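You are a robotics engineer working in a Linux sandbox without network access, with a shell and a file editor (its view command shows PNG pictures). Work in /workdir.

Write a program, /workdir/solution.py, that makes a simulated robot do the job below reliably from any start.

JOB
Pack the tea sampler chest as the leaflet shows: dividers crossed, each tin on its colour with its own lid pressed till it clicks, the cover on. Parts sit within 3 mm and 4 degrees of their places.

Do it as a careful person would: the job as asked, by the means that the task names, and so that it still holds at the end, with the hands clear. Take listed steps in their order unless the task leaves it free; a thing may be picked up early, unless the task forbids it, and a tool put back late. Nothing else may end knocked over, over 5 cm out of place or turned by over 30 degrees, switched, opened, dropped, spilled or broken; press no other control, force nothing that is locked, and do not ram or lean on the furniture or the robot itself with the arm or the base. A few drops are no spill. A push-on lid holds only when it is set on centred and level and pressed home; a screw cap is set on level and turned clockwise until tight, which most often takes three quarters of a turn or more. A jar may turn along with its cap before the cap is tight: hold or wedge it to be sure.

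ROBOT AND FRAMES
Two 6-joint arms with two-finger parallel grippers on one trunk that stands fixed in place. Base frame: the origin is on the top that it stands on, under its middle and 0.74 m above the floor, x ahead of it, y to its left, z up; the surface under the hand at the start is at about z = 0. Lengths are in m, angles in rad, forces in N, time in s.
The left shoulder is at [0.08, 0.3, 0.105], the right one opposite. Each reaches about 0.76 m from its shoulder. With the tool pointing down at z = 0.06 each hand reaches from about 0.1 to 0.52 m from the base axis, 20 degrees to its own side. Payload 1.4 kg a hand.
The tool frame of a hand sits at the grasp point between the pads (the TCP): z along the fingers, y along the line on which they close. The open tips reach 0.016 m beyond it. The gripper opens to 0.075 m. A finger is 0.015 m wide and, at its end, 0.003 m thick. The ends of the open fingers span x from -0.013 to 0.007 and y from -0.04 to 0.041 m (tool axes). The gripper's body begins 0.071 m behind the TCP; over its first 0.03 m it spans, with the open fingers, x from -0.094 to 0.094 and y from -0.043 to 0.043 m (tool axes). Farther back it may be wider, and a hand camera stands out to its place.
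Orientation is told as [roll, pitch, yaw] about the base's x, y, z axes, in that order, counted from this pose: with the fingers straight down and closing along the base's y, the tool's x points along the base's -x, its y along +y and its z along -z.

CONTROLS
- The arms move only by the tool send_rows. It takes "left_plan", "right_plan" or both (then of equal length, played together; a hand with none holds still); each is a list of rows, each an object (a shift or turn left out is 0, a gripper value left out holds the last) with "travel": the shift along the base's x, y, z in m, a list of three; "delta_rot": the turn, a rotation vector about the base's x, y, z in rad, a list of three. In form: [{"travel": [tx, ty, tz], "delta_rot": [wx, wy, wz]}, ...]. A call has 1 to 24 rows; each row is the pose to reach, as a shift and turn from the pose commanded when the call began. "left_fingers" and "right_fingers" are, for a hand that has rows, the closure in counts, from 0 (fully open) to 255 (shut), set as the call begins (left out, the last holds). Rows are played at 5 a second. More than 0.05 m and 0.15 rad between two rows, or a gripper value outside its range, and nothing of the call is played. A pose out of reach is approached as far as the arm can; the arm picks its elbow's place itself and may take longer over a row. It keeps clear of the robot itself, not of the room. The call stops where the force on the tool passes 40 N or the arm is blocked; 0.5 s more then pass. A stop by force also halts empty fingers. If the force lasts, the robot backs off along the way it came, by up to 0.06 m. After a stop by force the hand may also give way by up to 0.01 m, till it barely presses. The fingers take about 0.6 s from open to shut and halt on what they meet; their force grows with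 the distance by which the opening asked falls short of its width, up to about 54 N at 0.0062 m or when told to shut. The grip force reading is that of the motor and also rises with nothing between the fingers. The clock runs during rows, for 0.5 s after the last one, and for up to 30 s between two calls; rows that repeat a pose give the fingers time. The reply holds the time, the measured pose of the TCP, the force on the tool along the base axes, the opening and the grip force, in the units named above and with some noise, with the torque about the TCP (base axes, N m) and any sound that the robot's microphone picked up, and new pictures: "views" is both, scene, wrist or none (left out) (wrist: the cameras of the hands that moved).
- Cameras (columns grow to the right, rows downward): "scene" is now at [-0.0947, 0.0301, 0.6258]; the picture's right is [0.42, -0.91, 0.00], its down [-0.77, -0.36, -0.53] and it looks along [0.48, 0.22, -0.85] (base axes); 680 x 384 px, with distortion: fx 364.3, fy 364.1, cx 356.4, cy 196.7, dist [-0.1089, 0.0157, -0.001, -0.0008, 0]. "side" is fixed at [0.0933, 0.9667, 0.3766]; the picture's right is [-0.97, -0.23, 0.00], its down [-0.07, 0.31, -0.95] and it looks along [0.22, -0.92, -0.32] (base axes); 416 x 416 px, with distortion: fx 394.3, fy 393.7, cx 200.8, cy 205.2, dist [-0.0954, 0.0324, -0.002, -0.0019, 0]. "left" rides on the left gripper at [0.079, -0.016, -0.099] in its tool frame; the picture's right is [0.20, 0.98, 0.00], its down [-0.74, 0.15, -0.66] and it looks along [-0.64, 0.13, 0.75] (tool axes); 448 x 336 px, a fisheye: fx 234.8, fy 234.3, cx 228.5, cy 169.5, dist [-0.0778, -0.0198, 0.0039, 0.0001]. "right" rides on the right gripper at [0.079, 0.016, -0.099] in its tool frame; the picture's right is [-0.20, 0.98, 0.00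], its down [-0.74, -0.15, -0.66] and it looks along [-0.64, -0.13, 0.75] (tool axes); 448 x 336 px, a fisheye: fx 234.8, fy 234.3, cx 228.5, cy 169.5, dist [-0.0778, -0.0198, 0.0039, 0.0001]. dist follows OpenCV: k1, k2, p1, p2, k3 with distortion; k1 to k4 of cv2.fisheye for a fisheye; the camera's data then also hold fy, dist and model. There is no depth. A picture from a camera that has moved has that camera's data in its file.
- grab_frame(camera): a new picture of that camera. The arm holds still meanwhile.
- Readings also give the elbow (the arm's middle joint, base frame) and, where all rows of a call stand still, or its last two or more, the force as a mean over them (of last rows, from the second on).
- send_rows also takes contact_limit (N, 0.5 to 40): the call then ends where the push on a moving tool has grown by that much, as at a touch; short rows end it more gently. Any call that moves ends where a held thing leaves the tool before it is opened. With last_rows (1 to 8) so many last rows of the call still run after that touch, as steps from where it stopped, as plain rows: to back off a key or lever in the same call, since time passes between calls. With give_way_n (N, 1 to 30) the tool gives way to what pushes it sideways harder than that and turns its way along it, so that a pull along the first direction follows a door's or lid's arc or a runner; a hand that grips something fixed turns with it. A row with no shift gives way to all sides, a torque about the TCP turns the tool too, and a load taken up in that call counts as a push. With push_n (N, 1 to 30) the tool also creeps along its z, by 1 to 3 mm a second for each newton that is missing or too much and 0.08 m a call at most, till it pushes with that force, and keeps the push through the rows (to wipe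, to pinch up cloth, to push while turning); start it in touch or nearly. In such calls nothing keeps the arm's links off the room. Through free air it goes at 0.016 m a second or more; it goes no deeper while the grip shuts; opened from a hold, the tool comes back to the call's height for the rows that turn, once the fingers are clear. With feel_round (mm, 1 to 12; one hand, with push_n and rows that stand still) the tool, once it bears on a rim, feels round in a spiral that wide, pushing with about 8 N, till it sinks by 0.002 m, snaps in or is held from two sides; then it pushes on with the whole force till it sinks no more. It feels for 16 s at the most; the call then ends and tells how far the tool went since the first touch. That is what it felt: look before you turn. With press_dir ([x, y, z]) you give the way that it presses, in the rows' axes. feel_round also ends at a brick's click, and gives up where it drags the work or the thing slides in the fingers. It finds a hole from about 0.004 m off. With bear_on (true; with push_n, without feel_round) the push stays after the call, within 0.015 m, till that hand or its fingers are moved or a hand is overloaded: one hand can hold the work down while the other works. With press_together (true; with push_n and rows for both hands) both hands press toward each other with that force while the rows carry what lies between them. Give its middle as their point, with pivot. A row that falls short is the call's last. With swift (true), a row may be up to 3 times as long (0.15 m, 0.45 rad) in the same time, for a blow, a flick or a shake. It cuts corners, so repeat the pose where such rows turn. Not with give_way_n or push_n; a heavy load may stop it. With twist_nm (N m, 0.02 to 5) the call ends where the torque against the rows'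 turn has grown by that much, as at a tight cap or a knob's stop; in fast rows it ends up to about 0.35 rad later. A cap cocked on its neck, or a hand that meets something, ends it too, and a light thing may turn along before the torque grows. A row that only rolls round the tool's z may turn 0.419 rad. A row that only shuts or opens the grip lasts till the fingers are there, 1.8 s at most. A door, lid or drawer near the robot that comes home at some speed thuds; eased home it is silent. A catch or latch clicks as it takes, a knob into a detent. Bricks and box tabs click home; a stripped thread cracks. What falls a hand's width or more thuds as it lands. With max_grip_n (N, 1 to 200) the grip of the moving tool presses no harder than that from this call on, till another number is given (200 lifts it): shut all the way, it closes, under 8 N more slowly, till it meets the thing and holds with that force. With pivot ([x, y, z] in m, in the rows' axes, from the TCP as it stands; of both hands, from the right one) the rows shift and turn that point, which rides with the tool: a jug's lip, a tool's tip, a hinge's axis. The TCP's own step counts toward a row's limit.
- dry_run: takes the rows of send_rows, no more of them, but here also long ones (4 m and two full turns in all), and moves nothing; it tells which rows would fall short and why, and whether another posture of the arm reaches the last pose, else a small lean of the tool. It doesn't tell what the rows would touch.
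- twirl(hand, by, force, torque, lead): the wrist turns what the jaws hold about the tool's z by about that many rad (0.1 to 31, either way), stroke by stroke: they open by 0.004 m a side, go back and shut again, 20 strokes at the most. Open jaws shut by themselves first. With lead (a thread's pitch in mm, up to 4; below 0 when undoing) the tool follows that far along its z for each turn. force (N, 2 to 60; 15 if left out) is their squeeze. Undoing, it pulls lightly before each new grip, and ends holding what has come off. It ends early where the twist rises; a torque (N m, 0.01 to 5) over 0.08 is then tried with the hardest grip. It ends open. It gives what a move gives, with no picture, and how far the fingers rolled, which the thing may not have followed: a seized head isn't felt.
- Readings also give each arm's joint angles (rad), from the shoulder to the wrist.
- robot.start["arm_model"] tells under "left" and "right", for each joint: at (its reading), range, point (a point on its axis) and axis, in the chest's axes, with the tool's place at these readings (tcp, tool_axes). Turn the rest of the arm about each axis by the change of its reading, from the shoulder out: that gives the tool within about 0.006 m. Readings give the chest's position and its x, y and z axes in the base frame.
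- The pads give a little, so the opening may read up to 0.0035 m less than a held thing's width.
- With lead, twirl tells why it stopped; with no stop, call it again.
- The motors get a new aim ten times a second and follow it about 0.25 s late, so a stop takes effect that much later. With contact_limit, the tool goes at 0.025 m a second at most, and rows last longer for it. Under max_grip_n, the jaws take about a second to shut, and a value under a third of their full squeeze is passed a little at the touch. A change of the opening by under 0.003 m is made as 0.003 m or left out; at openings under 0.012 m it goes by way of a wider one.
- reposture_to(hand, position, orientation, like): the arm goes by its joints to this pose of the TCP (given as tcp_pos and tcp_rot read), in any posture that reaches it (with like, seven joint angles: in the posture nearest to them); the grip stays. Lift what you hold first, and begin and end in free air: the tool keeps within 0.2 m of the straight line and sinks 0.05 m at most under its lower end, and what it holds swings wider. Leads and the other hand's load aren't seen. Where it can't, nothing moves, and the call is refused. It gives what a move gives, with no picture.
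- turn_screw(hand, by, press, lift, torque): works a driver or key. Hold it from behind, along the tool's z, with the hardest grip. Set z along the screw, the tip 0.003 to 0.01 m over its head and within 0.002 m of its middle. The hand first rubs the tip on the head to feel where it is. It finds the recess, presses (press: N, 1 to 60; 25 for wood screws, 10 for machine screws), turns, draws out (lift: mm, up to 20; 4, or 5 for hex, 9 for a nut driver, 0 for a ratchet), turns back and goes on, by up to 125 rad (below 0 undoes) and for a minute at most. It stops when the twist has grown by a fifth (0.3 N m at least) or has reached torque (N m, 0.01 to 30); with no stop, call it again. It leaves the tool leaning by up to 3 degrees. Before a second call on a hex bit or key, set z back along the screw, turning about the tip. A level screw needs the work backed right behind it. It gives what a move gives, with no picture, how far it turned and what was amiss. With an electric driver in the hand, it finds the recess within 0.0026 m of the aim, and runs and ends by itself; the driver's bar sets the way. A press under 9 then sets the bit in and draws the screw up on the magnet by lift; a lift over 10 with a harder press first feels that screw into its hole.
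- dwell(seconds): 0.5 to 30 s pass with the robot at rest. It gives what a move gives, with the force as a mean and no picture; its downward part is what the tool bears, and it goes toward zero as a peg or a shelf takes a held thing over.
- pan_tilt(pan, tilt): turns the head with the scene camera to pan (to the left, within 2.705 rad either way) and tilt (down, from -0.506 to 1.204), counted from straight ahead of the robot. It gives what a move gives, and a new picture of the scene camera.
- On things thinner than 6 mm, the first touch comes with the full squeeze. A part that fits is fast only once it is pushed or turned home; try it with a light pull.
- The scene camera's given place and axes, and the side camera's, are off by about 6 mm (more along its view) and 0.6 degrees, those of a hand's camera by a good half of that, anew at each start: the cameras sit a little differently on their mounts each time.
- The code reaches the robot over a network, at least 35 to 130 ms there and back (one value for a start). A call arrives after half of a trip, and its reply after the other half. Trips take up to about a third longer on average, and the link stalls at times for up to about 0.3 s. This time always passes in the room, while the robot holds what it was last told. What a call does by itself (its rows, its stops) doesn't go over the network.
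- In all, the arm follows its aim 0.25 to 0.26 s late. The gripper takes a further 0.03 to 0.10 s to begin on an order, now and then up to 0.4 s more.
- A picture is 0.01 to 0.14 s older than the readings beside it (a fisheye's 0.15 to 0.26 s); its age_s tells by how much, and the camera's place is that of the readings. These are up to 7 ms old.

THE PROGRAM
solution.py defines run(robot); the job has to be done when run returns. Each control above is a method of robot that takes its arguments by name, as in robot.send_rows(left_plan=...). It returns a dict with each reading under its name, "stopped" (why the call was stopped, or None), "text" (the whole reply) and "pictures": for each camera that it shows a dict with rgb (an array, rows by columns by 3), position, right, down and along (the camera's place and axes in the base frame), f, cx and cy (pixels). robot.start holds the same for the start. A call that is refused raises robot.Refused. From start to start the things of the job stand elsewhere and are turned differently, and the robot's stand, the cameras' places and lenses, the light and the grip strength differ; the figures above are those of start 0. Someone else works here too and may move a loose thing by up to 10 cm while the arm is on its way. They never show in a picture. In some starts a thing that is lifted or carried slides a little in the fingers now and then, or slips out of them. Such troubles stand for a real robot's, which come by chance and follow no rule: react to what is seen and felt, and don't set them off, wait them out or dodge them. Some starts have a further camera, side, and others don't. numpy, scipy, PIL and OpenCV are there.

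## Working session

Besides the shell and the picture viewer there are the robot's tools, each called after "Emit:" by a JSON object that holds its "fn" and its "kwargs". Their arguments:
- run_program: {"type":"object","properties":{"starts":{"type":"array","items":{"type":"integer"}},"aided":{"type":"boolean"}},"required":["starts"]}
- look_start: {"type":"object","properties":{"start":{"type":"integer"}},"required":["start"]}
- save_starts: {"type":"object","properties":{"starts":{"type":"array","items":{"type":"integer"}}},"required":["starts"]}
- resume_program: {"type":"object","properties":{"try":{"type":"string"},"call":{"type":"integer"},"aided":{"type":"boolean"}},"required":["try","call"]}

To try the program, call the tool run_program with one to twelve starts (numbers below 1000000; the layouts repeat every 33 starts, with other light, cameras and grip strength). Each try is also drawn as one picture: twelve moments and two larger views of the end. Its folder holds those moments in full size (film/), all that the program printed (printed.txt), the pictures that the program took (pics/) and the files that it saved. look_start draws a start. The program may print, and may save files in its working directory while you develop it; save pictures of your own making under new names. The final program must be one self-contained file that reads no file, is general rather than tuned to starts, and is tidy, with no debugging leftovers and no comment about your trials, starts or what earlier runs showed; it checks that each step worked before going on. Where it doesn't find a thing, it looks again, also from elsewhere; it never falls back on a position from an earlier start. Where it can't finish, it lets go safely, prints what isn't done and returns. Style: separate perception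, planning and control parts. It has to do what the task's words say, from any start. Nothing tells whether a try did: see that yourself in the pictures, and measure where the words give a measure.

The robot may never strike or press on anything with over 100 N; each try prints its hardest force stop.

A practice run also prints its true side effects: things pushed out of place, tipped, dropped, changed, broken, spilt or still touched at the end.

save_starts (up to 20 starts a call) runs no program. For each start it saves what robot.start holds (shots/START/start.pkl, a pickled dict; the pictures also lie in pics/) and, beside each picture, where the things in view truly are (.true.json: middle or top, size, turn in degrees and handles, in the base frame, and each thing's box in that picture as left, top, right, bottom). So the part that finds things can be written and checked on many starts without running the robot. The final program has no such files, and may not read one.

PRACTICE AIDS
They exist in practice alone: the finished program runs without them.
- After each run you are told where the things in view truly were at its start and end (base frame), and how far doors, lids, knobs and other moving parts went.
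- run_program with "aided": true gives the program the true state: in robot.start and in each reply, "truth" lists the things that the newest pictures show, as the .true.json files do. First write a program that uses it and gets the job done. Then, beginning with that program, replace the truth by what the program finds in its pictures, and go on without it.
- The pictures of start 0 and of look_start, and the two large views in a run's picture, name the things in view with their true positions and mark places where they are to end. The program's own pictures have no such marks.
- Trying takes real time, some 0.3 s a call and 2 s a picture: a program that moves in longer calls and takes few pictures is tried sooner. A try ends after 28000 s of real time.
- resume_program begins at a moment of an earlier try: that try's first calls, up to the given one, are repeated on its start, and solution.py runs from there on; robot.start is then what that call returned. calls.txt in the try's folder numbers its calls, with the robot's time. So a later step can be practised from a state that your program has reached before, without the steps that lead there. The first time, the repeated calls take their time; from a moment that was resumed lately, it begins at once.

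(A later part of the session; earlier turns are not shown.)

```bash
cd /workdir && cat src/d_world.py src/f_control.py
```

```text
# ======================================================================================
# Perception: the state of the robot and the things
# ======================================================================================

class Limb:
    """One arm as a chain of nodes. Its foot's place and each joint's zero are unknown, and the pictures
    correct them; joints that bear no weight have some play, which trails the way that they last moved."""

    ZERO_SPREAD = np.array([10, 10, 10, 35, 35, 35]) * 1e-3
    PLAY = np.array([2.9, 0, 0, 0, 1.5, 1.5]) * 1e-3
    # In the middle of the arm's range, these errors leave the fingertips where they are read.
    MIDDLE = (0, 0.44, -0.27, -0.17, 0, 0)

    def __init__(self, side, belief):
        self.side, self.belief = side, belief
        self.kinematics, self.nominal = Kinematics(side), Kinematics(side)
        self.foot, self.zeros, self.links = self.kinematics.root, [], []
        belief.reset(self.foot, loose(2, 2, 2))
        for offset, axis, solids, spread in zip(Kinematics.LINKS, Kinematics.AXES, link_solids(), self.ZERO_SPREAD):
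            self.zeros.append(Body("zero", (), offset, self.links[-1] if self.links else self.foot))
            self.links.append(Body("link", solids, None, self.zeros[-1]))
            belief.reset(self.zeros[-1], spread * np.eye(6)[3 + axis])
        belief.tie([self.foot], self.zeros, -self.nominal.jacobian(self.MIDDLE)[:3])
        mount = camera_mount(side)
        self.tool = Body("palm", palm_solids(mount), Kinematics.FLANGE, self.links[-1])
        self.fingers = [Body("finger", finger_solids(sign), None, self.tool) for sign in (1, -1)]
        seat = Body("seat", (), shift(*mount[:3, 3]), self.tool)
        self.camera = Body("camera", (), rigid(mount[:3, :3]), seat)
        belief.reset(seat, loose(3, 3, 3, 0.35, 0.35, 0.35))
        self.read, self.command, self.slack, self.width = None, None, np.zeros(6), OPEN_WIDTH

    def follow(self, reading):
        """Takes over a reading; the farther the arm has moved, the less certain its zeros are."""
        pose = rigid(Rotation.from_euler("xyz", reading[self.side + "_tcp_rot"]).as_matrix(),
                     reading[self.side + "_tcp_pos"]) @ TOOL_DOWN
        joints, sign = reading[self.side + "_joint angles"], SIDES[self.side]
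        angles = np.array([-sign * joints[0], joints[1], joints[3] - np.pi / 2, joints[4] - np.pi / 2,
                           sign * (joints[5] - np.pi / 2), sign * joints[6]])
        solved = self.nominal.solve(pose)
        if solved is not None and np.abs(solved - angles).max() < 0.01:
            angles = solved
        if self.read is None:
            self.read = self.command = angles
        slack = np.clip(self.slack - (angles - self.read), -self.PLAY, self.PLAY)
        doubts = 0.25 * np.abs(slack - self.slack) + min(0.004, 0.012 * norm(angles - self.read))
        self.read, self.slack, self.width = angles, slack, reading[self.side + "_width"]
        for zero, link, axis, angle, doubt in zip(self.zeros, self.links, Kinematics.AXES, angles + slack, doubts):
            link.pose = turn(axis, angle)
            self.belief.blur(zero, np.full(6, doubt))
        for finger, sign in zip(self.fingers, (1, -1)):
            finger.pose = shift(0, sign * self.width / 2)

    def offsets(self):
        return np.array([rotvec(zero.pose)[axis] for zero, axis in zip(self.zeros, Kinematics.AXES)])

    def angles(self):
        """The best estimate of the true joint angles."""
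        return self.read + self.slack + self.offsets()

    def rests(self):
        return np.abs(self.angles() - REST[self.side]).max() < 0.1

    def bodies(self):
        return self.links[:4] + [self.tool] + self.fingers


@dataclass
class View:
    """A picture, the camera that took it, and how well each thing fitted."""
    picture: Picture
    camera: Body
    fits: dict = field(default_factory=dict)

    def confirms(self, thing):
        return self.fits.get(thing, Fit()).accepted

    def doubts(self, thing):
        fit = self.fits.get(thing, Fit())
        return fit.expected >= 50 and not fit.accepted

    def refutes(self, thing):
        return self.doubts(thing) and self.fits[thing].share < (0.6 * thing.kind.plain if thing.parent is None else 0.2)


class World:
    """All that is believed about the robot and the things, and how pictures correct it."""

    def __init__(self, reading):
        self.belief = Belief()
        self.limbs = {side: Limb(side, self.belief) for side in SIDES}
        self.mast = Body("mast", mast_solids())
        self.head_camera = Body("head camera", (), None, Body("head"))
        self.belief.reset(self.head_camera, loose(6, 6, 10, 0.6, 0.6, 0.6))
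        self.things = make_things()
        self.follow(reading)

    def follow(self, reading):
        for limb in self.limbs.values():
            limb.follow(reading)

    def known(self):
        return [thing for thing in self.things.values() if thing.known]

    def missing(self):
        return [thing for thing in self.things.values() if thing.parent is None and (thing.lost or not thing.known)]

    def misses(self, things):
        return any(thing.lost or not thing.known for thing in things)

    def bodies(self):
        return self.known() + [self.mast] + [body for limb in self.limbs.values() for body in limb.bodies()]

    def held(self, side):
        return next((thing for thing in self.things.values() if thing.parent is self.limbs[side].tool), None)

    def load(self, thing):
        """The thing and all that rides on it."""
        return [other for other in self.things.values() if other.rides_on(thing)]

    def put(self, thing, parent, pose, spread):
        """Gives a thing a new parent and pose, with the uncertainty that its kind allows."""
        thing.parent, thing.pose, thing.known, thing.lost = parent, pose, True, False
        self.belief.reset(thing, spread * [1, 1, 1, 1, 1, thing.kind.period > 0])

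    def grasp(self, thing, side, hold):
        """The fingers have closed on a thing, and have centred it between them."""
        tool = self.limbs[side].tool
        pose = squared(thing, inverse(tool.world()) @ thing.world())
        self.put(thing, tool, shift(y=-(pose @ hold @ PAD)[1, 3]) @ pose, loose(1, 1, 0.7, 1, 1, 1))

    def release(self, thing, target):
        """A thing is let go at a target, on which it comes to rest level."""
        support = target.parent.parent
        if thing.kind is DIVIDER:
            pose, spread = np.eye(4), loose(2, 0.4, 0, 1, 0, 0.4) * (support.kind is BLOCK)
        elif thing.kind is LID and support is not None:
            pose, spread = shift(z=LID_PROUD), loose(0, 0, 0.6, 0.5, 0.5)
            self.unsettle(support, loose(0.7, 0.7))
        else:
            resting = shift(*difference(thing.world(), target.world())[:2]) @ target.world()
            pose, spread = inverse(target.world()) @ resting, on_top(loose(1, 1, 0, 0, 0, 1), resting)
        self.put(thing, support, target.parent.pose @ target.pose @ pose, spread)

    def click(self, lid):
        """A lid has clicked home, and hides the steel of its tin."""
        label, neck, _ = lid.parent.solids
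        lid.clicked, label.ends, neck.material = True, lid.solids[0].material, lid.solids[0].material
        self.put(lid, lid.parent, shift(z=LID_SEAT), loose(0, 0, 0.4, 0.3, 0.3))

    def lose(self, thing):
        """A thing has left its support or the hand, and has to be found again."""
        thing.attach(None)
        thing.known, thing.fallen = False, True
        self.belief.reset(thing)

    def observe(self, name, shot):
        """Fits all that is known to a picture, the most telling things first."""
        view = View(Picture(shot), self.limbs[name].camera if name in SIDES else self.head_camera)
        bodies, eye = self.bodies(), view.picture.pose[:3, 3]
        if name not in SIDES:
            self.head_camera.parent.pose = view.picture.pose
            self.belief.blur(self.head_camera, loose(0.5, 0.5, 0.5, 0.05, 0.05, 0.05))
        elif self.held(name) is None and self.limbs[name].width > 0.02:
            fit_edges(view.picture, view.camera, bodies, self.limbs[name].fingers, self.belief)
        things = [thing for thing in self.known() if thing in self.belief.poses() and self._telling(thing, name)]
        things.sort(key=lambda thing: norm(thing.world()[:3, 3] - eye) / thing.size)
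        for thing in things:
            self.unsettle(thing, loose(0.3, 0.3, 0.1, 0.1, 0.1, 0.15))
            view.fits[thing] = fit_edges(view.picture, view.camera, bodies, [thing], self.belief, thing.kind.plain)
        for thing in things:
            if view.doubts(thing):
                self._refit(view, thing)
            thing.lost = view.refutes(thing) or (thing.lost and not view.confirms(thing))
            lies_flat = thing.parent is None and not on_its_side(thing.pose)
            if thing.kind is LID and thing.fallen and lies_flat and view.confirms(thing):
                self._orient_lid(view, thing, bodies)
        return view

    def _telling(self, thing, camera):
        """Whether a camera's pictures are fit to place a thing: a lid speaks for its standing tin, the head's
        camera is too far from small held things, and a hand's camera too near to the leaflet."""
        held = any(thing.rides_on(limb.tool) for limb in self.limbs.values())
        if not held and any(other.kind is LID and other.parent is thing for other in self.known()):
            return False
        if camera in SIDES:
            return thing.kind is not LEAFLET
        return thing.kind is COVER or not held

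    def unsettle(self, thing, spread):
        """Allows that a thing has shifted by so much. A lid on a tin shifts with the tin, and a held thing
        only along the pads, in whose axes the spread then counts."""
        if isinstance(thing.parent, Thing) and thing.parent.kind is TIN:
            self.unsettle(thing.parent, spread)
        elif any(thing.parent is limb.tool for limb in self.limbs.values()):
            spins = thing.kind is not DIVIDER
            self.belief.blur(thing, spread * [1, 0, 1, spins, 1, spins], inverse(thing.pose) @ PAD)
        else:
            self.belief.blur(thing, spread)

    def _refit(self, view, thing):
        """Fits a thing again as if it had been pushed; that counts only if it fits much better so."""
        before, least = self.belief.covariance, np.clip(view.fits[thing].share + 0.25, 0.6, 0.8)
        self.unsettle(thing, loose(3, 3, 2, 2, 2, 2))
        view.fits[thing] = fit_edges(view.picture, view.camera, self.bodies(), [thing], self.belief, least)
        if not view.confirms(thing):
            self.belief.covariance = before

    def search(self, view, things):
        """Looks all over a picture for things that stand on the table, if the camera looks down on them."""
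        things = [thing for thing in things if view.camera.world()[2, 3] > 1.5 * thing.middle[2] + 0.02]
        table = TableMap(view.picture, view.camera) if things else None
        for thing in things:
            parts = self.load(thing)
            others = [body for body in self.bodies() if body not in parts]
            pose = self._identify(view, table, thing, parts, others)
            if pose is not None:
                self.put(thing, None, pose, on_top(loose(10, 10, 0, 0, 0, 4), pose))
                for part in parts:
                    part.lost = False
                    if not part.known:
                        self.put(part, part.parent, part.pose, loose(2, 0.4, 0, 1, 0, 0.4))
                view.fits[thing] = fit_edges(view.picture, view.camera, self.bodies(), parts, self.belief, 0.4)

    def _identify(self, view, table, thing, parts, others):
        """The candidate pose whose edges fit best, if any fits."""
        before, best, least = thing.pose, None, 0.95 * thing.kind.plain
        for score, pose in table.candidates(thing, parts, others)[:3]:
            for quarter in (0, 1) if thing.kind is COVER else (0,):
                thing.pose, trial = pose @ turn(2, quarter * np.pi / 2), Belief()
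                scale = max(1.0, thing.size / 0.12)
                spread = on_top(loose(5 * scale, 5 * scale, 0, 0, 0, 6), pose)
                trial.reset(thing, spread * [1, 1, 1, 1, 1, thing.kind.period > 0])
                fit = fit_edges(view.picture, view.camera, others + parts, parts, trial, 0.78 * thing.kind.plain)
                middle = carry(thing.pose, [thing.middle])
                free = all(other.gap(middle)[0] > 0.015 for other in others if other in self.things.values())
                merit = (score + 0.5) * fit.share * min(1.0, fit.found / 50)
                if thing.kind is TIN and toppled(pose) and not self._orient_tin(view, thing, others + parts):
                    merit = 0.0
                self.note = getattr(self, 'note', []) + [(thing.name, score, fit, merit, thing.pose, free)]  # DEV
                if fit.accepted and free and merit > least:
                    best, least = thing.pose, merit
        thing.pose = before
        return best

    def _orient_tin(self, view, tin, bodies):
        """A lying tin's label looks the same either way round. This turns the tin's mouth to the camera
        if the picture is dark there, else away from it; it returns False if the picture cannot tell."""
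        camera, (label, _, mouth) = view.camera.world(), tin.solids
        reverse = shift(z=label.low + label.high) @ turn(0, np.pi)
        facing = unit(carry(inverse(tin.pose), camera[:3, 3]) - tin.middle)[2]
        tin.pose = tin.pose @ reverse if facing < 0 else tin.pose
        points = carry(inverse(camera) @ tin.pose, np.vstack([mouth.wire * [0.3, 0.3, 1], mouth.wire * [0.7, 0.7, 1]]))
        pixels = view.picture.project(points)
        clear = view.picture.shows(pixels) & (cast_rays(bodies, camera, unit(points))[0] > norm(points) - 5 * MM)
        dark = np.mean(view.picture.tones(view.picture.sample(pixels[None]))[..., 2] < -0.7)
        tin.pose = tin.pose @ reverse if dark < 0.5 else tin.pose
        return abs(facing) > 0.25 and clear.mean() > 0.8 and abs(dark - 0.5) > 0.25

    def _orient_lid(self, view, lid, bodies):
        """A lid's outline is the same either way up. Seen at a slant from near by, though, its hollow shows:
        the far wall is darker than the floor before it and the rim behind it."""
        camera, top = view.camera.world(), raised(lid.world(), LID_HEIGHT / 2)
        x, y, z = sight = carry(top, lid.middle) - camera[:3, 3]
        angles = np.arctan2(y, x) + np.linspace(-0.8, 0.8, 15)
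        arcs = np.arange(28)[:, None, None] * MM * np.c_[np.cos(angles), np.sin(angles), 0 * angles]
        points = (sight + arcs) @ camera[:3, :3]
        pixels, owners = view.picture.project(points), cast_rays(bodies, camera, unit(points[22]))[2]
        if 0.42 < -z / norm(sight) < 0.9 and norm(sight) < 0.3 and view.picture.shows(pixels).all():
            floor, wall, rim = np.split(np.median(view.picture.sample(pixels).max(-1), axis=1), [15, 24])
            hollow = wall.min() < 0.72 * min(floor.max(), rim.max())
            say('      hollow', lid.name, round(wall.min() / min(floor.max(), rim.max()), 2)); self.hollow = (wall.min() / min(floor.max(), rim.max()), (owners == bodies.index(lid)).mean(), norm(sight), -z / norm(sight))  # DEV
            if hollow != toppled(lid.pose) and (owners == bodies.index(lid)).all():
                self.put(lid, None, lid.pose @ shift(z=LID_HEIGHT) @ turn(0, np.pi), loose(2, 2))


# ======================================================================================
# Control: moving the arms
# ======================================================================================

class Arm:
    """Moves one arm to true poses, allowing for the friction and the play in its joints."""

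    LAG = np.array([5, 11, 8, 7, 6.5, 6]) * 1e-3
    STILL = np.array([1.3, 1, 1, 1, 4, 4]) * 1e-3
    LEARNING = np.array([0.15, 0.4, 0.4, 0.4, 0.25, 0.25])
    MOST_SAG = np.array([3, 7, 7, 7, 3, 3]) * 1e-3
    STIFFNESS = np.array([70.0, 70.0, 70.0, 8.0, 8.0, 8.0])

    def __init__(self, robot, world, side):
        self.robot, self.world, self.side, self.limb = robot, world, side, world.limbs[side]
        self.kinematics, self.sag, self.heard = self.limb.kinematics, np.zeros(6), ""

    def pose(self):
        return self.limb.tool.world()

    def relaxed(self):
        """The last command, but with the joints that bear no weight in the middle of their play."""
        return np.where(Limb.PLAY > 0, self.limb.read + self.limb.slack + self.sag, self.limb.command)

    def rows(self, commands):
        origin, rows, last = self.kinematics.forward(self.limb.command), [], np.zeros(3)
        for command in commands:
            travel, twist = np.split(difference(self.kinematics.forward(command), origin), 2)
            last = min((twist, twist - 2 * np.pi * unit(twist)), key=lambda option: norm(option - last))
            rows.append({"travel": travel.tolist(), "delta_rot": last.tolist()})
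        return {self.side + "_plan": rows}

    def send(self, commands, **options):
        """Plays joint commands as rows, with more rows in between where a step is too long for one."""
        steps = []
        for start, end in zip([self.limb.command, *commands], commands):
            change = difference(self.kinematics.forward(end), self.kinematics.forward(start))
            count = int(max(norm(change[:3]) / 0.045, norm(change[3:]) / 0.135)) + 1
            steps += [*np.linspace(start, end, count + 1)[1:]]
        for first in range(0, len(steps), 24):
            part = steps[first:first + 24]
            try:
                reply = self.robot.send_rows(**self.rows(part), **options)
            except self.robot.Refused as refusal:
                raise Setback(f"a move was refused: {refusal}") from refusal
            self.limb.command, self.heard = part[-1], self.heard + str(reply.get("heard", ""))
            self.world.follow(reply)
            if reply["stopped"]:
                self.limb.command = self.limb.read
                raise Setback(reply["stopped"])
        return reply

    def commands(self, poses):
        """Joint commands that lead the tool through poses, and the way that each joint moves last."""
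        angles, way, commands = self.limb.angles(), np.zeros(6), [self.relaxed()]
        for pose in poses:
            target = self.kinematics.solve(pose)
            if target is None:
                raise Setback(f"a pose is out of the {self.side} arm's reach")
            moves = np.abs(target - angles) > self.STILL
            way, angles = np.where(moves, np.sign(target - angles), way), np.where(moves, target, angles)
            ahead = target - self.limb.offsets() + self.sag + way * (self.LAG + Limb.PLAY)
            commands.append(np.where(moves, ahead, commands[-1]))
        return commands[1:], way

    def allows(self, commands):
        """Whether the robot would carry out these commands in full."""
        reply = self.robot.dry_run(**self.rows(commands[::-1 - len(commands) // 24][::-1]))
        say('      dry', reply['text'][:150]) if self.side + " hand would fall short" in reply else None  # DEV
        return self.side + " hand would fall short" not in reply

    def reaches(self, poses):
        return self.allows(self.commands(poses)[0])

    def follow(self, poses, free=True, **options):
        """Moves through poses; in free air it learns how far the joints sag."""
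        commands, way = self.commands(poses)
        reply = self.send(commands + commands[-1:] * (1 + (len(commands) > 4)), **options)
        if free:
            self.learn(self.limb.command - self.limb.read - way * self.LAG - self.sag, np.abs(way))
        return reply

    def learn(self, surprise, moved):
        """A small surprise is put down to sag. The rest means that the robot holds another command than was meant."""
        if np.abs(surprise).max() < 0.04:
            sag = self.sag + self.LEARNING * moved * np.clip(surprise, -0.01, 0.01)
            self.sag = np.clip(sag, -self.MOST_SAG, self.MOST_SAG)
            self.limb.command = self.limb.command - (sag - self.sag)
        else:
            say('      resync', surprise / MM)  # DEV
            self.limb.command = self.limb.command - surprise
        if np.abs(surprise).max() > 0.07:
            raise Setback(f"the {self.side} arm fell short")

    def line(self, goal, step=0.02, **options):
        return self.follow(straight(self.pose(), goal, step), **options)

    def eased(self, goal, point):
        """The goal, turned about a point of the tool so that the last two joints may stay as they are."""
        angles, target = self.limb.angles(), self.kinematics.solve(goal)
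        if target is None:
            return goal
        target[4:] = np.where(np.abs(target - angles) < 0.008, angles, target)[4:]
        pose = self.kinematics.forward(target)
        return shift(*(carry(goal, point) - carry(pose, point))) @ pose

    def home(self, goal, point, tolerance, free=True):
        """Comes down on a goal again and again, until a point of the tool is close enough to it."""
        for attempt in range(12):
            miss = carry(goal, point) - carry(self.pose(), point)
            say('    home', attempt, miss / MM)  # DEV
            if norm(miss * [1, 1, 0.3]) < tolerance * (1 + 0.1 * attempt):
                return
            low = self.eased(goal, point)
            above = raised(low, 4 * MM)
            self.follow(straight(self.pose(), above) + straight(above, low, 2.1 * MM), free)

    def wait(self, rows=1, **options):
        return self.send([self.relaxed()] * rows, **options)

    def fingers(self, width):
        """The option that sets the opening."""
        return {self.side + "_fingers": int(round(255 * (1 - width / OPEN_WIDTH)))}

    def grips(self, thing):
        return abs(self.limb.width + MM - thing.kind.grip_width) < min(2.5 * MM, thing.kind.grip_width / 2)

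    def bearing(self, point, force):
        """The command that bends each joint's spring so far that a point of the tool bears straight down."""
        lever, load = self.pose()[:3, :3] @ point, np.array([0, 0, -force])
        torques = self.kinematics.jacobian(self.limb.angles()).T @ np.r_[load, np.cross(lever, load)]
        return self.limb.read + self.sag + torques / self.STIFFNESS

    def push(self, point, force):
        """Bears down with a point of the tool; returns the force that is read."""
        target = self.bearing(point, force)
        count = int(np.abs(target - self.limb.command).max() / 0.04) + 2
        return self.send([*np.linspace(self.limb.command, target, count)[1:], target])[self.side + "_ft_force"][2]
```

```bash
cd /workdir && cat src/e_planning.py
```

```text
# ======================================================================================
# Planning: seats, holds and routes
# ======================================================================================

TRAVEL_HEIGHT = 0.085


class Setback(Exception):
    """A step did not work out."""


def stance(position, heading, tilt, roll=0.0):
    """The tool's pose with its pads at a position and its fingers leaning toward a heading."""
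    return upright(*position, heading) @ turn(0, roll) @ turn(1, -tilt) @ TOOL_DOWN @ inverse(PAD)


def packing_order(things):
    """The leaflet's steps: each thing with its seat."""
    chest = things["chest"]
    steps = [("dark divider", shift(z=FLOOR), chest), ("pale divider", upright(0, 0, FLOOR, np.pi / 2), chest)]
    steps += [(colour + " tin", shift(*np.array(SPOTS[colour]) * MM, FLOOR), chest) for colour in COLOURS]
    steps += [(colour + " lid", shift(z=LID_SEAT), things[colour + " tin"]) for colour in COLOURS]
    steps += [("cover", shift(z=LEDGE), chest)]
    return [(things[name], Body("seat", (), pose, parent)) for name, pose, parent in steps]


def open_width(thing):
    """The opening with which the fingers come down round a thing."""
    packed = thing.parent is not None and thing.kind is not DIVIDER
    return release_width(thing) if packed else min(thing.kind.grip_width + 22 * MM, OPEN_WIDTH)


def release_width(thing):
    return thing.kind.grip_width + 11 * MM


def carrying(thing, target, height):
    """The tool's pose that holds the thing in its hand at a height over a target."""
    return raised(target.world() @ inverse(thing.pose), height)


def offset(thing, target):
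    """How far a thing is from a target, along the base's axes."""
    return difference(thing.world(), target.world())


def straight(start, goal, step=0.02):
    """Poses along a straight line, without the start."""
    change = difference(goal, start)
    count = int(max(norm(change[:3]) / step, norm(change[3:]) / 0.1)) + 1
    return [displaced(start, change * (index + 1) / count) for index in range(count)]


@dataclass(order=True)
class Station:
    """The tool's pose in which a thing is taken or left, and how far it can rise from there."""
    cost: float = np.inf
    rise: float = 0.0
    turn: float = 0.0


@dataclass
class Plan:
    """Which arm takes a thing, and how: the hold is the tool's pose in the thing's frame."""
    cost: float = np.inf
    side: str = None
    hold: np.ndarray = None
    rise: float = 0.0


class Planner:
    """Chooses holds and routes that an arm reaches with room to spare while the other one rests."""

    TILTS = np.array([-20, -10, -5, 0, 5, 10, 20, 30, 40, 45, 50, 55]) * DEG
    # Flatter fingers reach farther, but their camera cannot see a seat.
    FLAT_TILTS = np.array([60, 65, 68, 70]) * DEG
    # Where along a divider the pads may hold it, and what that costs.
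    SLIDES = {-0.028: 0, -0.037: 0.8, -0.045: 1, -0.018: 2, -0.056: 4, 0.028: 1.5, 0.037: 2.5, 0.045: 3, 0.018: 3}
    # By how many degrees they may be askew to it as they close, which turns its block along, and what that costs.
    SKEWS = {0: 0, -12: 15, 12: 15}
    # Between which distances from its base an arm may swing from one place to another.
    RINGS = ((0, 1), (0.22, 0.46), (0.27, 0.36), (0.16, 0.19))
    # The hand takes on its new orientation during that swing, before it, or after it.
    TURNS = ((0, 1), (1, 1), (0, 0))
    LEAST_ROOM, LEAST_GAP, GOOD_GAP, GOOD_COST = 0.06, 1 * MM, 12 * MM, 9.0
    # How far the hand's body and the arm keep from all else as a rule, and where there is no other way.
    MARGINS = (10 * MM, 5 * MM, 2 * MM)

    def __init__(self, world):
        self.world, self.failures, self.margin = world, [], self.MARGINS[0]

    def surroundings(self, side):
        """The rest of the robot, with the other arm at rest: bodies and their poses."""
        limb, = (limb for other, limb in self.world.limbs.items() if other != side)
        frames = limb.kinematics.frames(REST[limb.side])
        return [*((body, body.pose) for body in (self.world.mast, limb.foot, self.world.limbs[side].foot)),
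                *zip(limb.links[:4], frames), *((body, frames[-1]) for body in [limb.tool] + limb.fingers)]

    def avoid(self, side, pose):
        """Makes poses like this one, in which something went wrong, cost more; that arm's other poses there too."""
        self.failures.append((side, pose))

    def reluctance(self, side, pose):
        changes = [difference(pose, failed) for other, failed in self.failures if other == side]
        return sum(1.2 + 4 * max(0, 1 - norm(change[3:]) / 0.6) for change in changes if norm(change[:3]) < 0.04)

    def room(self, side, pose):
        limb = self.world.limbs[side]
        angles = limb.kinematics.solve(pose)
        return limb.kinematics.room(None if angles is None else angles - limb.offsets())

    def gaps(self, side, pose, width, without=None, load=None):
        """For each obstacle, the room to spare round the hand at a pose and round its load."""
        limb = self.world.limbs[side]
        frames = limb.kinematics.frames(limb.kinematics.solve(pose))
        fine = [carry(pose @ shift(0, sign * width / 2), finger.points) for finger, sign in zip(limb.fingers, (1, -1))]
        if load is not None:
            fine.append(carry(pose @ load.pose, load.points))
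        groups = [np.vstack(fine), carry(pose, limb.tool.points),
                  np.vstack([carry(frames[index], limb.links[index].points) for index in (2, 3)])]
        points, group = np.vstack(groups), np.repeat(np.arange(3), [len(members) for members in groups])
        margin = np.array([0, 0.8, 1.5])[group] * self.margin
        gaps = [(thing.gap(points) - margin).min() for thing in self.world.known()
                if not thing.rides_on(without) and not thing.rides_on(load)]
        gaps += [body.gap(points, place).min() - self.margin for body, place in self.surroundings(side)]
        gaps += [limb.links[index].gap(points[group < 2], frames[index]).min() - 2 * MM for index in (0, 1)]
        return np.array(gaps + [(points[:, 2] - margin)[group > 0].min()])

    def tightness(self, gaps):
        return ((np.maximum(self.GOOD_GAP - gaps, 0) / (7 * MM)) ** 2).sum()

    def station(self, side, thing, pose, hold, width):
        """The best of the turns in which a thing looks the same at a pose, for this hold;
        less room is enough once the thing is in the hand."""
        least_room, least_gap = (0.03, -3 * MM) if self.world.held(side) else (self.LEAST_ROOM, self.LEAST_GAP)
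        full_rise, options = max(TRAVEL_HEIGHT - thing.lowest(pose), thing.kind.entry + 0.02), []
        for angle in np.arange(0, 2 * np.pi - 0.01, thing.kind.period or 15 * DEG):
            low = pose @ turn(2, angle) @ hold
            slant = abs(low[2, 1])
            room = self.room(side, low) if lean_of(low) > 108 * DEG and slant < 0.55 else -1
            for shortfall in np.arange(0, full_rise - thing.kind.entry - 0.012, 0.015) if room > least_room else ():
                least = min(room, self.room(side, raised(low, full_rise - shortfall)))
                if least > least_room:
                    roll, spin = self.world.limbs[side].kinematics.solve(low)[4:]
                    cost = (max(0, 0.3 - least) / 0.2) ** 2 + shortfall / 0.015 + (spin / 2) ** 2 + (roll / 0.7) ** 2
                    cost += (slant / 0.3) ** 2 + self.reluctance(side, low)
                    options.append(Station(cost, full_rise - shortfall, angle))
                    break
        best = Station()
        for option in sorted(options):
            if option.cost < best.cost:
                low = pose @ turn(2, option.turn) @ hold
                gaps = np.minimum(*(self.gaps(side, end, width, thing) for end in (low, raised(low, option.rise))))
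                if gaps.min() > least_gap:
                    option.cost += self.tightness(gaps)
                    best = min(best, option)
        return best

    def holds(self, thing, pose, exact):
        """The ways to hold a thing that rests in a pose, each with what it costs in itself, the cheapest first."""
        if toppled(pose):
            return [(0.0, stance((0, 0, 0.46 * thing.kind.height), 0, tilt * DEG)) for tilt in range(-145, 146, 10)]
        height, holds = thing.kind.height - thing.kind.grip_depth, []
        for tilt in np.r_[self.TILTS, self.FLAT_TILTS if thing.kind is COVER and not exact else []]:
            cost = (tilt / (15 * DEG) - 1) ** 2
            if thing.kind is DIVIDER:
                # A leaning fingertip's corner must stay over the lugs of the block.
                holds += [(cost + self.SLIDES[slide] + self.SKEWS[skew],
                           stance((slide, 0, height + 6 * MM * abs(np.sin(tilt))), skew * DEG, tilt))
                          for slide, skew in itertools.product(self.SLIDES, self.SKEWS)]
            else:
                hold = stance((-2 * MM, 0, height + 4 * MM) if tilt in self.FLAT_TILTS else (0, 0, height), 0, tilt)
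                headings = range(0, 180, 15) if thing.kind is COVER else [0]
                holds += [(cost, turn(2, heading * DEG) @ hold) for heading in headings]
        return sorted(holds, key=lambda pair: pair[0])

    def direct(self, thing, start, seat):
        """The best way for one arm to bring a thing from a pose to a seat."""
        best = Plan()
        for (cost, hold), side in itertools.product(self.holds(thing, start, seat.parent is not None), SIDES):
            if cost < best.cost:
                taking = self.station(side, thing, start, hold, open_width(thing))
                if cost + taking.cost < best.cost:
                    held = squared(thing, inverse(hold))
                    total = cost + taking.cost + 0.3 * self.world.limbs[side].rests()
                    total += self.station(side, thing, seat.world(), inverse(held), release_width(thing)).cost
                    if total < best.cost:
                        best = Plan(total, side, turn(2, taking.turn) @ hold, taking.rise)
        return best

    def free_spots(self, thing):
        """Seats on the table between the arms where a thing can wait, the roomiest first."""
        grid = np.array(list(itertools.product(np.arange(0.14, 0.43, 0.02), np.arange(-0.24, 0.25, 0.02), [0.01])))
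        others = [other for other in self.world.known() if not other.rides_on(thing)] + [self.world.mast]
        reach = norm(thing.points[:, :2]).max()
        ring = np.array([[np.cos(angle), np.sin(angle), 0] for angle in np.arange(0, 2 * np.pi, 20 * DEG)])
        points = (grid[:, None] + np.vstack([ring * reach, ring * reach / 2])).reshape(-1, 3)
        spare = np.min([other.gap(points) for other in others], axis=0).reshape(len(grid), -1).min(1)
        merit = np.where(spare > 0.015, np.minimum(spare, 0.04) - 0.1 * norm(grid[:, :2] - [0.27, 0]), -np.inf)
        while np.isfinite(merit.max()):
            x, y, _ = grid[merit.argmax()]
            merit[norm(grid[:, :2] - [x, y]) < 0.05] = -np.inf
            yield Body("spot", (), upright(x, y, 0, yaw_of(thing.world())))

    def reachable(self, side, thing, seats):
        """The first seat at which an arm can leave the thing that it holds."""
        for seat in seats:
            if np.isfinite(self.station(side, thing, seat.world(), inverse(thing.pose), release_width(thing)).cost):
                return seat
        raise Setback("there is no place to leave it")

    def legs(self, thing, seat):
        """The ways on for a thing, each as the seat of the next leg and that of the one after it.
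        A thing may wait for the other arm on the table; a toppled tin or lid is first stood up there,
        and before that laid on its side another way if need be."""
        spots = [] if thing.kind is DIVIDER else list(itertools.islice(self.free_spots(thing), 4))
        if not toppled(thing.world()):
            return [(seat, None)] + [(spot, seat) for spot in spots]
        lying = [turn(2, yaw) @ thing.kind.lying() for yaw in np.arange(4) * np.pi / 2]
        return ([(spot, None) for spot in spots]
                + [(Body("spot", (), spot.pose @ posture), spot) for spot in spots for posture in lying])

    def transfer(self, thing, seat):
        """How to take a thing that is bound for a seat, and where to bring it first."""
        best, target, cost = Plan(), None, np.inf
        for margin in self.MARGINS:
            self.margin = margin
            for first, second in self.legs(thing, seat):
                if second is None or cost > self.GOOD_COST:
                    plan = self.direct(thing, thing.world(), first)
                    total = plan.cost
                    if second is not None and total < cost:
                        total += 3 + self.direct(thing, first.world(), second).cost
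                    if total < cost:
                        best, target, cost = plan, first, total
            if target is not None and not (on_its_side(thing.world()) and on_its_side(target.world())):
                break
        return best, target

    def pressing(self, lid):
        """Which arm presses a lid, and how: with shut fingertips, best right under the wrist."""
        best, top = Plan(), carry(lid.world(), [0, 0, LID_HEIGHT + 3.5 * MM])
        for side, tilt in itertools.product(SIDES, np.arange(10, 51, 5) * DEG):
            x, y, _ = top - self.world.limbs[side].kinematics.base
            pose = stance(top, np.arctan2(y, x), tilt)
            cost = (tilt / (10 * DEG) - 1) ** 2 + 0.5 * self.world.limbs[side].rests() + self.reluctance(side, pose)
            if min(self.room(side, raised(pose, height)) for height in (-0.02, 0, 0.025)) > 0.12:
                gaps = self.gaps(side, pose, 0.0, lid.parent)
                if gaps.min() > self.LEAST_GAP and cost + 2 * self.tightness(gaps) < best.cost:
                    best = Plan(cost + 2 * self.tightness(gaps), side, inverse(lid.world()) @ pose, 0.025)
        return best

    def vantages(self, thing):
        """Arms and tool poses for looking from several sides at the place where a thing was last seen."""
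        place = thing.world()[:3, 3] * [1, 1, 0]
        for spin, side in itertools.product((0, 60 * DEG, -60 * DEG), SIDES):
            x, y, _ = place - self.world.limbs[side].kinematics.base
            pose = shift(*place) @ turn(2, np.arctan2(y, x) + spin) @ stance((-0.04, 0, 0.13), 0, 15 * DEG)
            if self.room(side, pose) > 0.1 and self.gaps(side, pose, OPEN_WIDTH).min() > self.GOOD_GAP:
                yield side, pose

    def swings(self, side, goal):
        """Chains of poses from where the tool is to a goal, round the arm's base and over all things."""
        limb = self.world.limbs[side]
        load, base = self.world.held(side), limb.kinematics.base

        def coordinates(pose):
            frame = pose @ PAD @ TOOL_DOWN
            x, y, z = frame[:3, 3] - base
            heading, roll, pitch = Rotation.from_matrix(frame[:3, :3]).as_euler("ZXY")
            return np.array([np.hypot(x, y), np.arctan2(y, x), z, wrap(heading - np.arctan2(y, x)), -pitch, roll])

        def pose_at(radius, swing, z, heading, tilt, roll):
            return stance(base + [radius * np.cos(swing), radius * np.sin(swing), z], swing + heading, tilt, roll)

        ends = [coordinates(limb.tool.world()), coordinates(goal)]
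        level = TRAVEL_HEIGHT + (load.kind.height - load.kind.grip_depth if load else 0.005)
        for turns, (near, far), extra in itertools.product(self.TURNS, self.RINGS, (0, 0.025, 0.05, -0.015)):
            vias = [np.r_[np.clip(end[0], near, far), end[1], max(end[2], level + extra), ends[which][3:]]
                    for end, which in zip(ends, turns)]
            corners, poses = [ends[0], *vias, ends[1]], []
            for a, b in zip(corners, corners[1:]):
                change = (b - a) * [1, max(a[0], b[0]), 1, 1, 1, 1]
                count = int(max(norm(change[:3]) / 0.03, (norm(change[3:]) + abs(b - a)[1]) / 0.11) + 0.9)
                poses += [pose_at(*(a + (b - a) * (index + 1) / count)) for index in range(count)]
            yield poses + [goal]

    def arcs(self, side, goal):
        """Chains of poses to a goal in which all joints move evenly, but for the shoulder, which lifts the arm."""
        limb = self.world.limbs[side]
        start, end = limb.angles(), limb.kinematics.solve(goal)
        for lift in (0.2, 0.4) if end is not None else ():
            shares = np.linspace(0, 1, int(norm(end - start) / 0.1) + 6)[1:, None]
            angles = start + (end - start) * shares - lift * np.sin(np.pi * shares) * np.eye(6)[1]
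            yield [limb.kinematics.forward(step) for step in angles]

    def route(self, side, goal, width):
        """The first chain of poses to a goal that leaves enough room, else the roomiest."""
        start, load = self.world.limbs[side].tool.world(), self.world.held(side)
        if min(self.room(side, end) for end in (start, goal)) < -0.5:
            return None
        needed = min(self.GOOD_GAP, *(self.gaps(side, end, width, load=load).min() - MM for end in (start, goal)))
        lowest = min((end @ PAD)[2, 3] for end in (start, goal)) - 5 * MM
        best, best_gap = None, min(0, needed)
        for poses in itertools.chain(self.swings(side, goal), self.arcs(side, goal)):
            if all(self.room(side, pose) > 0.02 and (pose @ PAD)[2, 3] > lowest for pose in poses):
                gap = min(self.gaps(side, pose, width, load=load).min() for pose in poses)
                if gap >= needed:
                    return poses
                if gap > best_gap:
                    best, best_gap = poses, gap
        return best
```

```bash
cd /workdir && cat src/g_task.py
```

```text
# ======================================================================================
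# Control: the job
# ======================================================================================

HEAD_AT_WORK = (0.1, 0.98)
# Places to look from: an arm, its angles, and the head's pan and tilt.
LOOKOUTS = [("right", REST["right"], HEAD_AT_WORK),
            ("right", (0.6, -0.3, 0.25, -0.45, 0, 0), (-0.45, 1.1)),
            ("left", (-0.3, -0.5, 0.5, -0.3, 0, 1.7), (0.6, 1.1)),
            ("right", (0.0, -0.5, 0.5, -0.3, 0, -1.7), (-0.8, 1.1)),
            ("right", (0.8, -0.4, 0.4, -0.3, 0, 1.3), (0.0, 1.2)),
            ("left", (-0.8, -0.4, 0.4, -0.3, 0, -1.3), (0.3, 0.8))]
# By how much the aim at a seat is shifted, from one snag to the next.
NUDGES = np.array([(0, 0), (0, 0), (1.5, 0), (-1.5, 0), (0, 1), (0, -1), (2.5, 0), (-2.5, 0),
                   (1.5, 1), (-1.5, -1), (1.5, -1), (-1.5, 1)]) * MM
FINE, FAIR, TRIES = 2.0 * MM, 3.0 * MM, 16


class Packer:
    """Does the leaflet's steps one by one, and checks each of them in the pictures."""

    def __init__(self, robot):
        self.robot, self.world = robot, World(robot.start)
        self.planner = Planner(self.world)
        self.arms = {side: Arm(robot, self.world, side) for side in SIDES}
        self.steps = packing_order(self.world.things)
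        self.origins, self.aim, self.tries = {}, None, dict.fromkeys(self.world.things.values(), 0)
        self.tolerance = {thing: FINE if thing.kind is TIN else FAIR for thing, _ in self.steps}
        self.head = None

    # ---- Looking ----

    def see(self, reply, cameras):
        """Takes in a reply's pictures; returns the view of the last one."""
        for camera in cameras:
            view = self.world.observe(camera, reply["pictures"][camera])
            self.world.search(view, self.world.missing())
        return view

    def look(self, arm, scene=False):
        return self.see(arm.wait(views="both" if scene else "wrist"), ["scene"] * scene + [arm.side])

    def aim_head(self, direction):
        reply = self.robot.pan_tilt(pan=direction[0], tilt=direction[1])
        self.head = direction
        self.world.follow(reply)
        self.see(reply, ["scene"])

    def survey(self, wanted):
        """Looks from one place after another until the wanted things are found."""
        places = [(side, self.arms[side].kinematics.forward(angles), direction) for side, angles, direction in LOOKOUTS]
        places[1:1] = [(*vantage, HEAD_AT_WORK) for thing in self.world.missing() if thing.fallen and thing in wanted
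                       for vantage in self.planner.vantages(thing)]
        for side, pose, direction in places:
            with contextlib.suppress(Setback):
                self.travel(self.use(side), pose, None if self.world.held(side) else OPEN_WIDTH)
            self.aim_head(direction)
            if self.world.misses(wanted):
                self.look(self.arms[side])
            say('  survey', [thing.name for thing in self.world.missing()])  # DEV
            if not self.world.misses(wanted):
                break
        if self.head != HEAD_AT_WORK:
            self.aim_head(HEAD_AT_WORK)

    # ---- Moving ----

    def travel(self, arm, goal, width=None):
        route = self.planner.route(arm.side, goal, max(arm.limb.width, width or 0))
        if route is None or not arm.reaches(route):
            raise Setback(f"the {arm.side} arm has no free way")
        arm.follow(route, **({} if width is None else arm.fingers(width)))

    def rest(self, arm):
        if not arm.limb.rests():
            self.travel(arm, arm.kinematics.forward(REST[arm.side]))

    def use(self, side):
        """The arm on one side, once the other one is out of its way."""
        for other in SIDES.keys() - {side}:
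            self.rest(self.arms[other])
        return self.arms[side]

    def lift(self, arm, most):
        """Lifts the hand straight up, by no more than the arm can."""
        heights = [height for height in np.arange(most, 0.005, -0.005)
                   if self.planner.room(arm.side, raised(arm.pose(), height)) > 0.02]
        if heights:
            arm.line(raised(arm.pose(), heights[0]), 0.011, free=False)

    def rise(self, arm):
        """Lifts the hand clear of the things; a second move makes up for what the first one lacks."""
        load = self.world.held(arm.side)
        for _ in range(2):
            self.lift(arm, TRAVEL_HEIGHT - (carry(arm.pose(), PAD[:3, 3])[2] if load is None else load.lowest()))

    # ---- Taking and putting ----

    def take(self, arm, thing, plan):
        """Picks a thing up; returns False if it is no longer where the plan expected it."""
        goal = thing.world() @ plan.hold
        self.aim = arm.side, goal
        self.travel(arm, raised(goal, plan.rise), open_width(thing))
        for scene, height, step in ((True, thing.kind.grip_depth + 0.012, 0.02), (False, MM, 0.008)):
            self.look(arm, scene)
            before, goal = goal, thing.world() @ plan.hold
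            if (thing.lost or norm(difference(goal, before)[:3]) > 0.015 or self.planner.room(arm.side, goal) < 0.02
                    or self.planner.gaps(arm.side, goal, arm.limb.width, thing).min() < -MM):
                self.rise(arm)
                return False
            descent = straight(arm.pose(), raised(goal, height), step)
            if scene and not arm.reaches(descent + [raised(goal, -2 * MM)]):
                raise Setback(f"the {arm.side} arm cannot get down to it")
            arm.follow(descent, free=scene)
        if self.look(arm).refutes(thing) or norm(difference(thing.world() @ plan.hold, arm.pose())[:3]) > 8 * MM:
            raise Setback("the fingers did not get round it")
        arm.home(thing.world() @ plan.hold, PAD[:3, 3], 1.4 * MM)
        say('  grip miss', difference(thing.world() @ plan.hold, arm.pose()) / [MM, MM, MM, DEG, DEG, DEG])  # DEV
        arm.wait(4, **arm.fingers(0))
        if not arm.grips(thing):
            arm.wait(3, **arm.fingers(open_width(thing)))
            raise Setback("the fingers did not close on it")
        self.origins[thing] = Body("origin", (), thing.pose, thing.parent)
        self.world.grasp(thing, arm.side, plan.hold)
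        self.lift(arm, plan.rise)
        self.check_load(arm, thing, pivot=3)
        return True

    def check_load(self, arm, thing, scene=False, slide=0.0, pivot=0.0):
        """Sees how the thing lies between the pads, where it may have slid (mm) and pivoted (degrees)."""
        self.world.unsettle(thing, loose(slide, 0, slide, 0, pivot))
        self.look(arm, scene or thing.kind is COVER)
        if arm.limb.width < 0.3 * thing.kind.grip_width:
            raise Setback("it is not in the hand")

    def put(self, arm, thing, seat):
        """Brings the held thing to a seat and lets it go there."""
        target, arm.heard = self.bring(arm, thing, seat), ""
        if seat.parent is not None and not any(self.insert(arm, thing, target, nudge) for nudge in NUDGES):
            raise Setback("it does not go in")
        if seat.parent is None or thing.kind is TIN:
            self.set_down(arm, thing, target, 0.7 * MM if seat.parent else 4 * MM)
        say('  down', offset(thing, target) / [MM, MM, MM, DEG, DEG, DEG])  # DEV
        arm.wait()
        self.world.release(thing, target)
        if thing.kind is LID and thing.parent is not None and "snap" in arm.heard:
            self.world.click(thing)
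        arm.wait(3, **arm.fingers(release_width(thing)))
        self.lift(arm, thing.kind.grip_depth + 0.025)
        self.look(arm, scene=thing.kind is COVER)
        say('  left', offset(thing, target) / [MM, MM, MM, DEG, DEG, DEG], thing.lost)  # DEV

    def bring(self, arm, thing, seat):
        """Carries the held thing over a seat, and follows the seat if that has been moved."""
        base = [other for other in self.world.things.values() if other.parent is None and seat.rides_on(other)]
        for _ in range(4):
            if self.world.misses(base):
                self.survey(base)
            station = self.planner.station(arm.side, thing, seat.world(), inverse(thing.pose), release_width(thing))
            if np.isinf(station.cost) or self.world.misses(base):
                break
            target = Body("target", (), turn(2, station.turn), seat)
            self.aim = arm.side, carrying(thing, target, 0)
            self.travel(self.use(arm.side), carrying(thing, target, station.rise))
            self.check_load(arm, thing, scene=True, slide=0.5, pivot=3)
            if norm(offset(thing, target)[:2]) < 0.025 and not self.world.misses(base):
                if arm.reaches(straight(arm.pose(), carrying(thing, target, 0))):
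                    return target
                self.planner.avoid(*self.aim)
        raise Setback("it cannot be brought to its seat")

    def insert(self, arm, thing, target, nudge):
        """Aims the held thing just over its seat and lowers it; returns False if it snags."""
        kind, aim = thing.kind, Body("aim", (), shift(*nudge), target)
        arm.line(carrying(thing, aim, kind.entry + 9 * MM))
        self.check_load(arm, thing)
        for attempt in range(4):
            arm.home(carrying(thing, aim, kind.entry + 3 * MM), thing.pose[:3, 3], kind.play)
            before = offset(thing, aim)  # DEV
            self.check_load(arm, thing)
            say('  aim', before[:3] / MM, offset(thing, aim) / [MM, MM, MM, DEG, DEG, DEG])  # DEV
            if norm(offset(thing, aim)[:2]) < kind.play * (1.4 + 0.3 * attempt):
                break
        for height in (kind.entry - 8 * MM, 4 * MM if kind is TIN else -3 * MM):
            arm.line(raised(arm.pose(), height - offset(thing, aim)[2]), 4 * MM, free=False)
            say('  lower', round(height / MM), offset(thing, aim) / [MM, MM, MM, DEG, DEG, DEG])  # DEV
            if offset(thing, aim)[2] > max(height, -MM) + 4 * MM:
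                self.lift(arm, kind.entry + 9 * MM - offset(thing, aim)[2])
                self.check_load(arm, thing, scene=True, slide=1.5, pivot=6)
                return False
        return True

    def set_down(self, arm, thing, target, tolerance):
        """Lowers the held thing on to a flat seat, anew until a picture shows it on the spot."""
        if offset(thing, target)[2] > 0.01:
            arm.line(carrying(thing, target, 8 * MM))
            self.check_load(arm, thing)
            arm.line(carrying(thing, target, 0), 3 * MM, free=False)
        for attempt in range(4):
            arm.home(carrying(thing, target, 0), thing.pose[:3, 3], tolerance, free=False)
            before = offset(thing, target)  # DEV
            self.look(arm)
            say('  set', before[:3] / MM, offset(thing, target) / [MM, MM, MM, DEG, DEG, DEG])  # DEV
            if norm(offset(thing, target)[:2]) < tolerance * (1.3 + 0.2 * attempt):
                break

    def press(self, lid):
        """Presses a lid that lies on its tin, harder and harder, until it clicks; a stubborn one more briskly."""
        plan, tips = self.planner.pressing(lid), np.array([1.5, 0, 15.5]) * MM
        if plan.side is None:
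            raise Setback(f"no arm can press the {lid.name}")
        arm, self.aim = self.use(plan.side), (plan.side, lid.world() @ plan.hold)
        self.travel(arm, raised(lid.world() @ plan.hold, plan.rise), 0.0)
        if self.look(arm).refutes(lid):
            raise Setback(f"the {lid.name} is not to be seen on its tin")
        arm.heard = ""
        arm.home(raised(lid.world() @ plan.hold, 4 * MM), tips, 1.0 * MM)
        # No dry runs while it presses: their replies carry no sounds.
        most = next((force for force in (40, 32, 24) if arm.allows([arm.bearing(tips, 1.2 * force)])), 0)
        with contextlib.suppress(Setback):
            arm.line(raised(lid.world() @ plan.hold, -2 * MM), 2.1 * MM, free=False)
            for asked in range(8, most + 1, 4 if self.tries[lid] < 3 else 8):
                if arm.push(tips, asked) > 33 or "snap" in arm.heard:
                    break
                say('  push', asked, LOG['calls'][-1][2][arm.side + '_ft_force'], carry(inverse(lid.world()) @ arm.pose(), tips) / MM)  # DEV
            arm.push(tips, 0.0)
        if "snap" in arm.heard:
            self.world.click(lid)
        self.lift(arm, plan.rise)
        self.world.unsettle(lid, loose(0.7, 0.7))
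        self.look(arm)
        say('  pressed', lid.clicked, offset(lid.parent, dict(self.steps)[lid.parent])[:3] / MM, lid.pose[:3, 3] / MM)  # DEV
        if not lid.clicked:
            raise Setback("it did not click")

    # ---- The job ----

    def seated(self, thing, seat):
        return thing.parent is seat.parent and not thing.lost and norm(offset(thing, seat)[:3]) < self.tolerance[thing]

    def undone(self):
        """The steps that are left; a lid that lies on its tin is pressed before all else.
        The cover goes on only when all else has been checked, and shuts that in."""
        if self.seated(*self.steps[-1]):
            return []
        steps = [(thing, seat) for thing, seat in self.steps
                 if not self.seated(thing, seat) or (thing.kind is LID and not thing.clicked)]
        return sorted(steps, key=lambda step: not self.seated(*step))

    def do_step(self, thing, seat):
        self.aim = None
        needed = [other for other in self.world.things.values() if thing.rides_on(other) or seat.rides_on(other)]
        if self.world.misses(needed):
            self.survey(needed)
            if thing.lost and thing.parent is not None:
                self.world.lose(thing)
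            if self.world.misses(needed):
                thing.fallen = True
                raise Setback("it is not to be found")
        elif self.seated(thing, seat):
            self.press(thing)
        else:
            plan, target = self.planner.transfer(thing, seat)
            if plan.side is None:
                raise Setback("no arm can move it")
            say(thing.name, plan.side, round(180 - lean_of(plan.hold) / DEG), round(plan.cost, 1), target.name, carry(plan.hold, PAD[:3, 3]) / MM, round(lean_of(thing.world()) / DEG), round(lean_of(target.world()) / DEG))  # DEV
            arm = self.use(plan.side)
            if self.take(arm, thing, plan):
                self.put(arm, thing, target)

    def dropped(self, thing):
        """A thing has left the hand: it is sought in its seat if it was right over that, else on the table."""
        for seat in (dict(self.steps)[thing], self.origins[thing]):
            if seat.parent is not None and norm(offset(thing, seat)[:2]) < 0.008:
                self.world.release(thing, Body("target", (), None, seat))
                thing.lost = True
                return
        self.world.lose(thing)

    def free_hand(self, arm):
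        """Lifts a hand clear and sets what it holds aside, back where it came from, or else in its seat."""
        thing = self.world.held(arm.side)
        if thing is not None and arm.limb.width < 0.3 * thing.kind.grip_width:
            self.dropped(thing)
        self.rise(arm)
        thing = self.world.held(arm.side)
        if thing is not None:
            spots = [] if thing.kind is DIVIDER else list(self.planner.free_spots(thing))
            seats = spots + [self.origins[thing], dict(self.steps)[thing]]
            self.put(arm, thing, self.planner.reachable(arm.side, thing, seats))

    def let_go(self, arm):
        """The last resort: lowers what a hand holds on to whatever lies under it, and opens."""
        thing, lowest = self.world.held(arm.side), arm.pose()
        while (thing.lowest(lowest @ thing.pose) > MM and self.planner.room(arm.side, lowest) > 0.03
               and self.planner.gaps(arm.side, lowest, arm.limb.width, load=thing).min() > 0):
            lowest = raised(lowest, -MM)
        with contextlib.suppress(Setback):
            arm.line(lowest, 0.008, free=False)
        self.world.lose(thing)
        with contextlib.suppress(Setback):
            arm.wait(3, **arm.fingers(release_width(thing)))
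            self.rise(arm)

    def note(self, subject, setback):
        """Reports a setback, and keeps later plans from the pose that it came in."""
        print(f"{subject}: {setback}.")
        say('SETBACK', subject, setback)  # DEV
        if self.aim is not None:
            self.planner.avoid(*self.aim)
        self.aim = None

    def recover(self):
        for arm in self.arms.values():
            for _ in range(3):
                try:
                    self.free_hand(arm)
                    break
                except Setback as setback:
                    self.note(f"Freeing the {arm.side} hand", setback)
            if self.world.held(arm.side):
                self.let_go(arm)

    def run(self):
        # The arms hide too much of the leaflet at first.
        view = self.world.observe("scene", self.robot.start["pictures"]["scene"])
        self.world.search(view, [thing for thing in self.world.missing() if thing.kind is not LEAFLET])
        self.survey(self.world.things.values())
        while self.undone():
            thing, seat = self.undone()[0]
            self.tries[thing] += 1
            if self.tries[thing] > TRIES:
                break
            try:
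                self.do_step(thing, seat)
            except Setback as setback:
                self.note(f"The {thing.name}", setback)
                self.recover()
            if self.seated(thing, seat) or self.tries[thing] > 3:
                self.tolerance[thing] = FAIR
        for arm in self.arms.values():
            with contextlib.suppress(Setback):
                self.rest(arm)
        for thing, _ in self.undone():
            print(f"Not done: the {thing.name}.")


def run(robot):
    Packer(robot).run()
```

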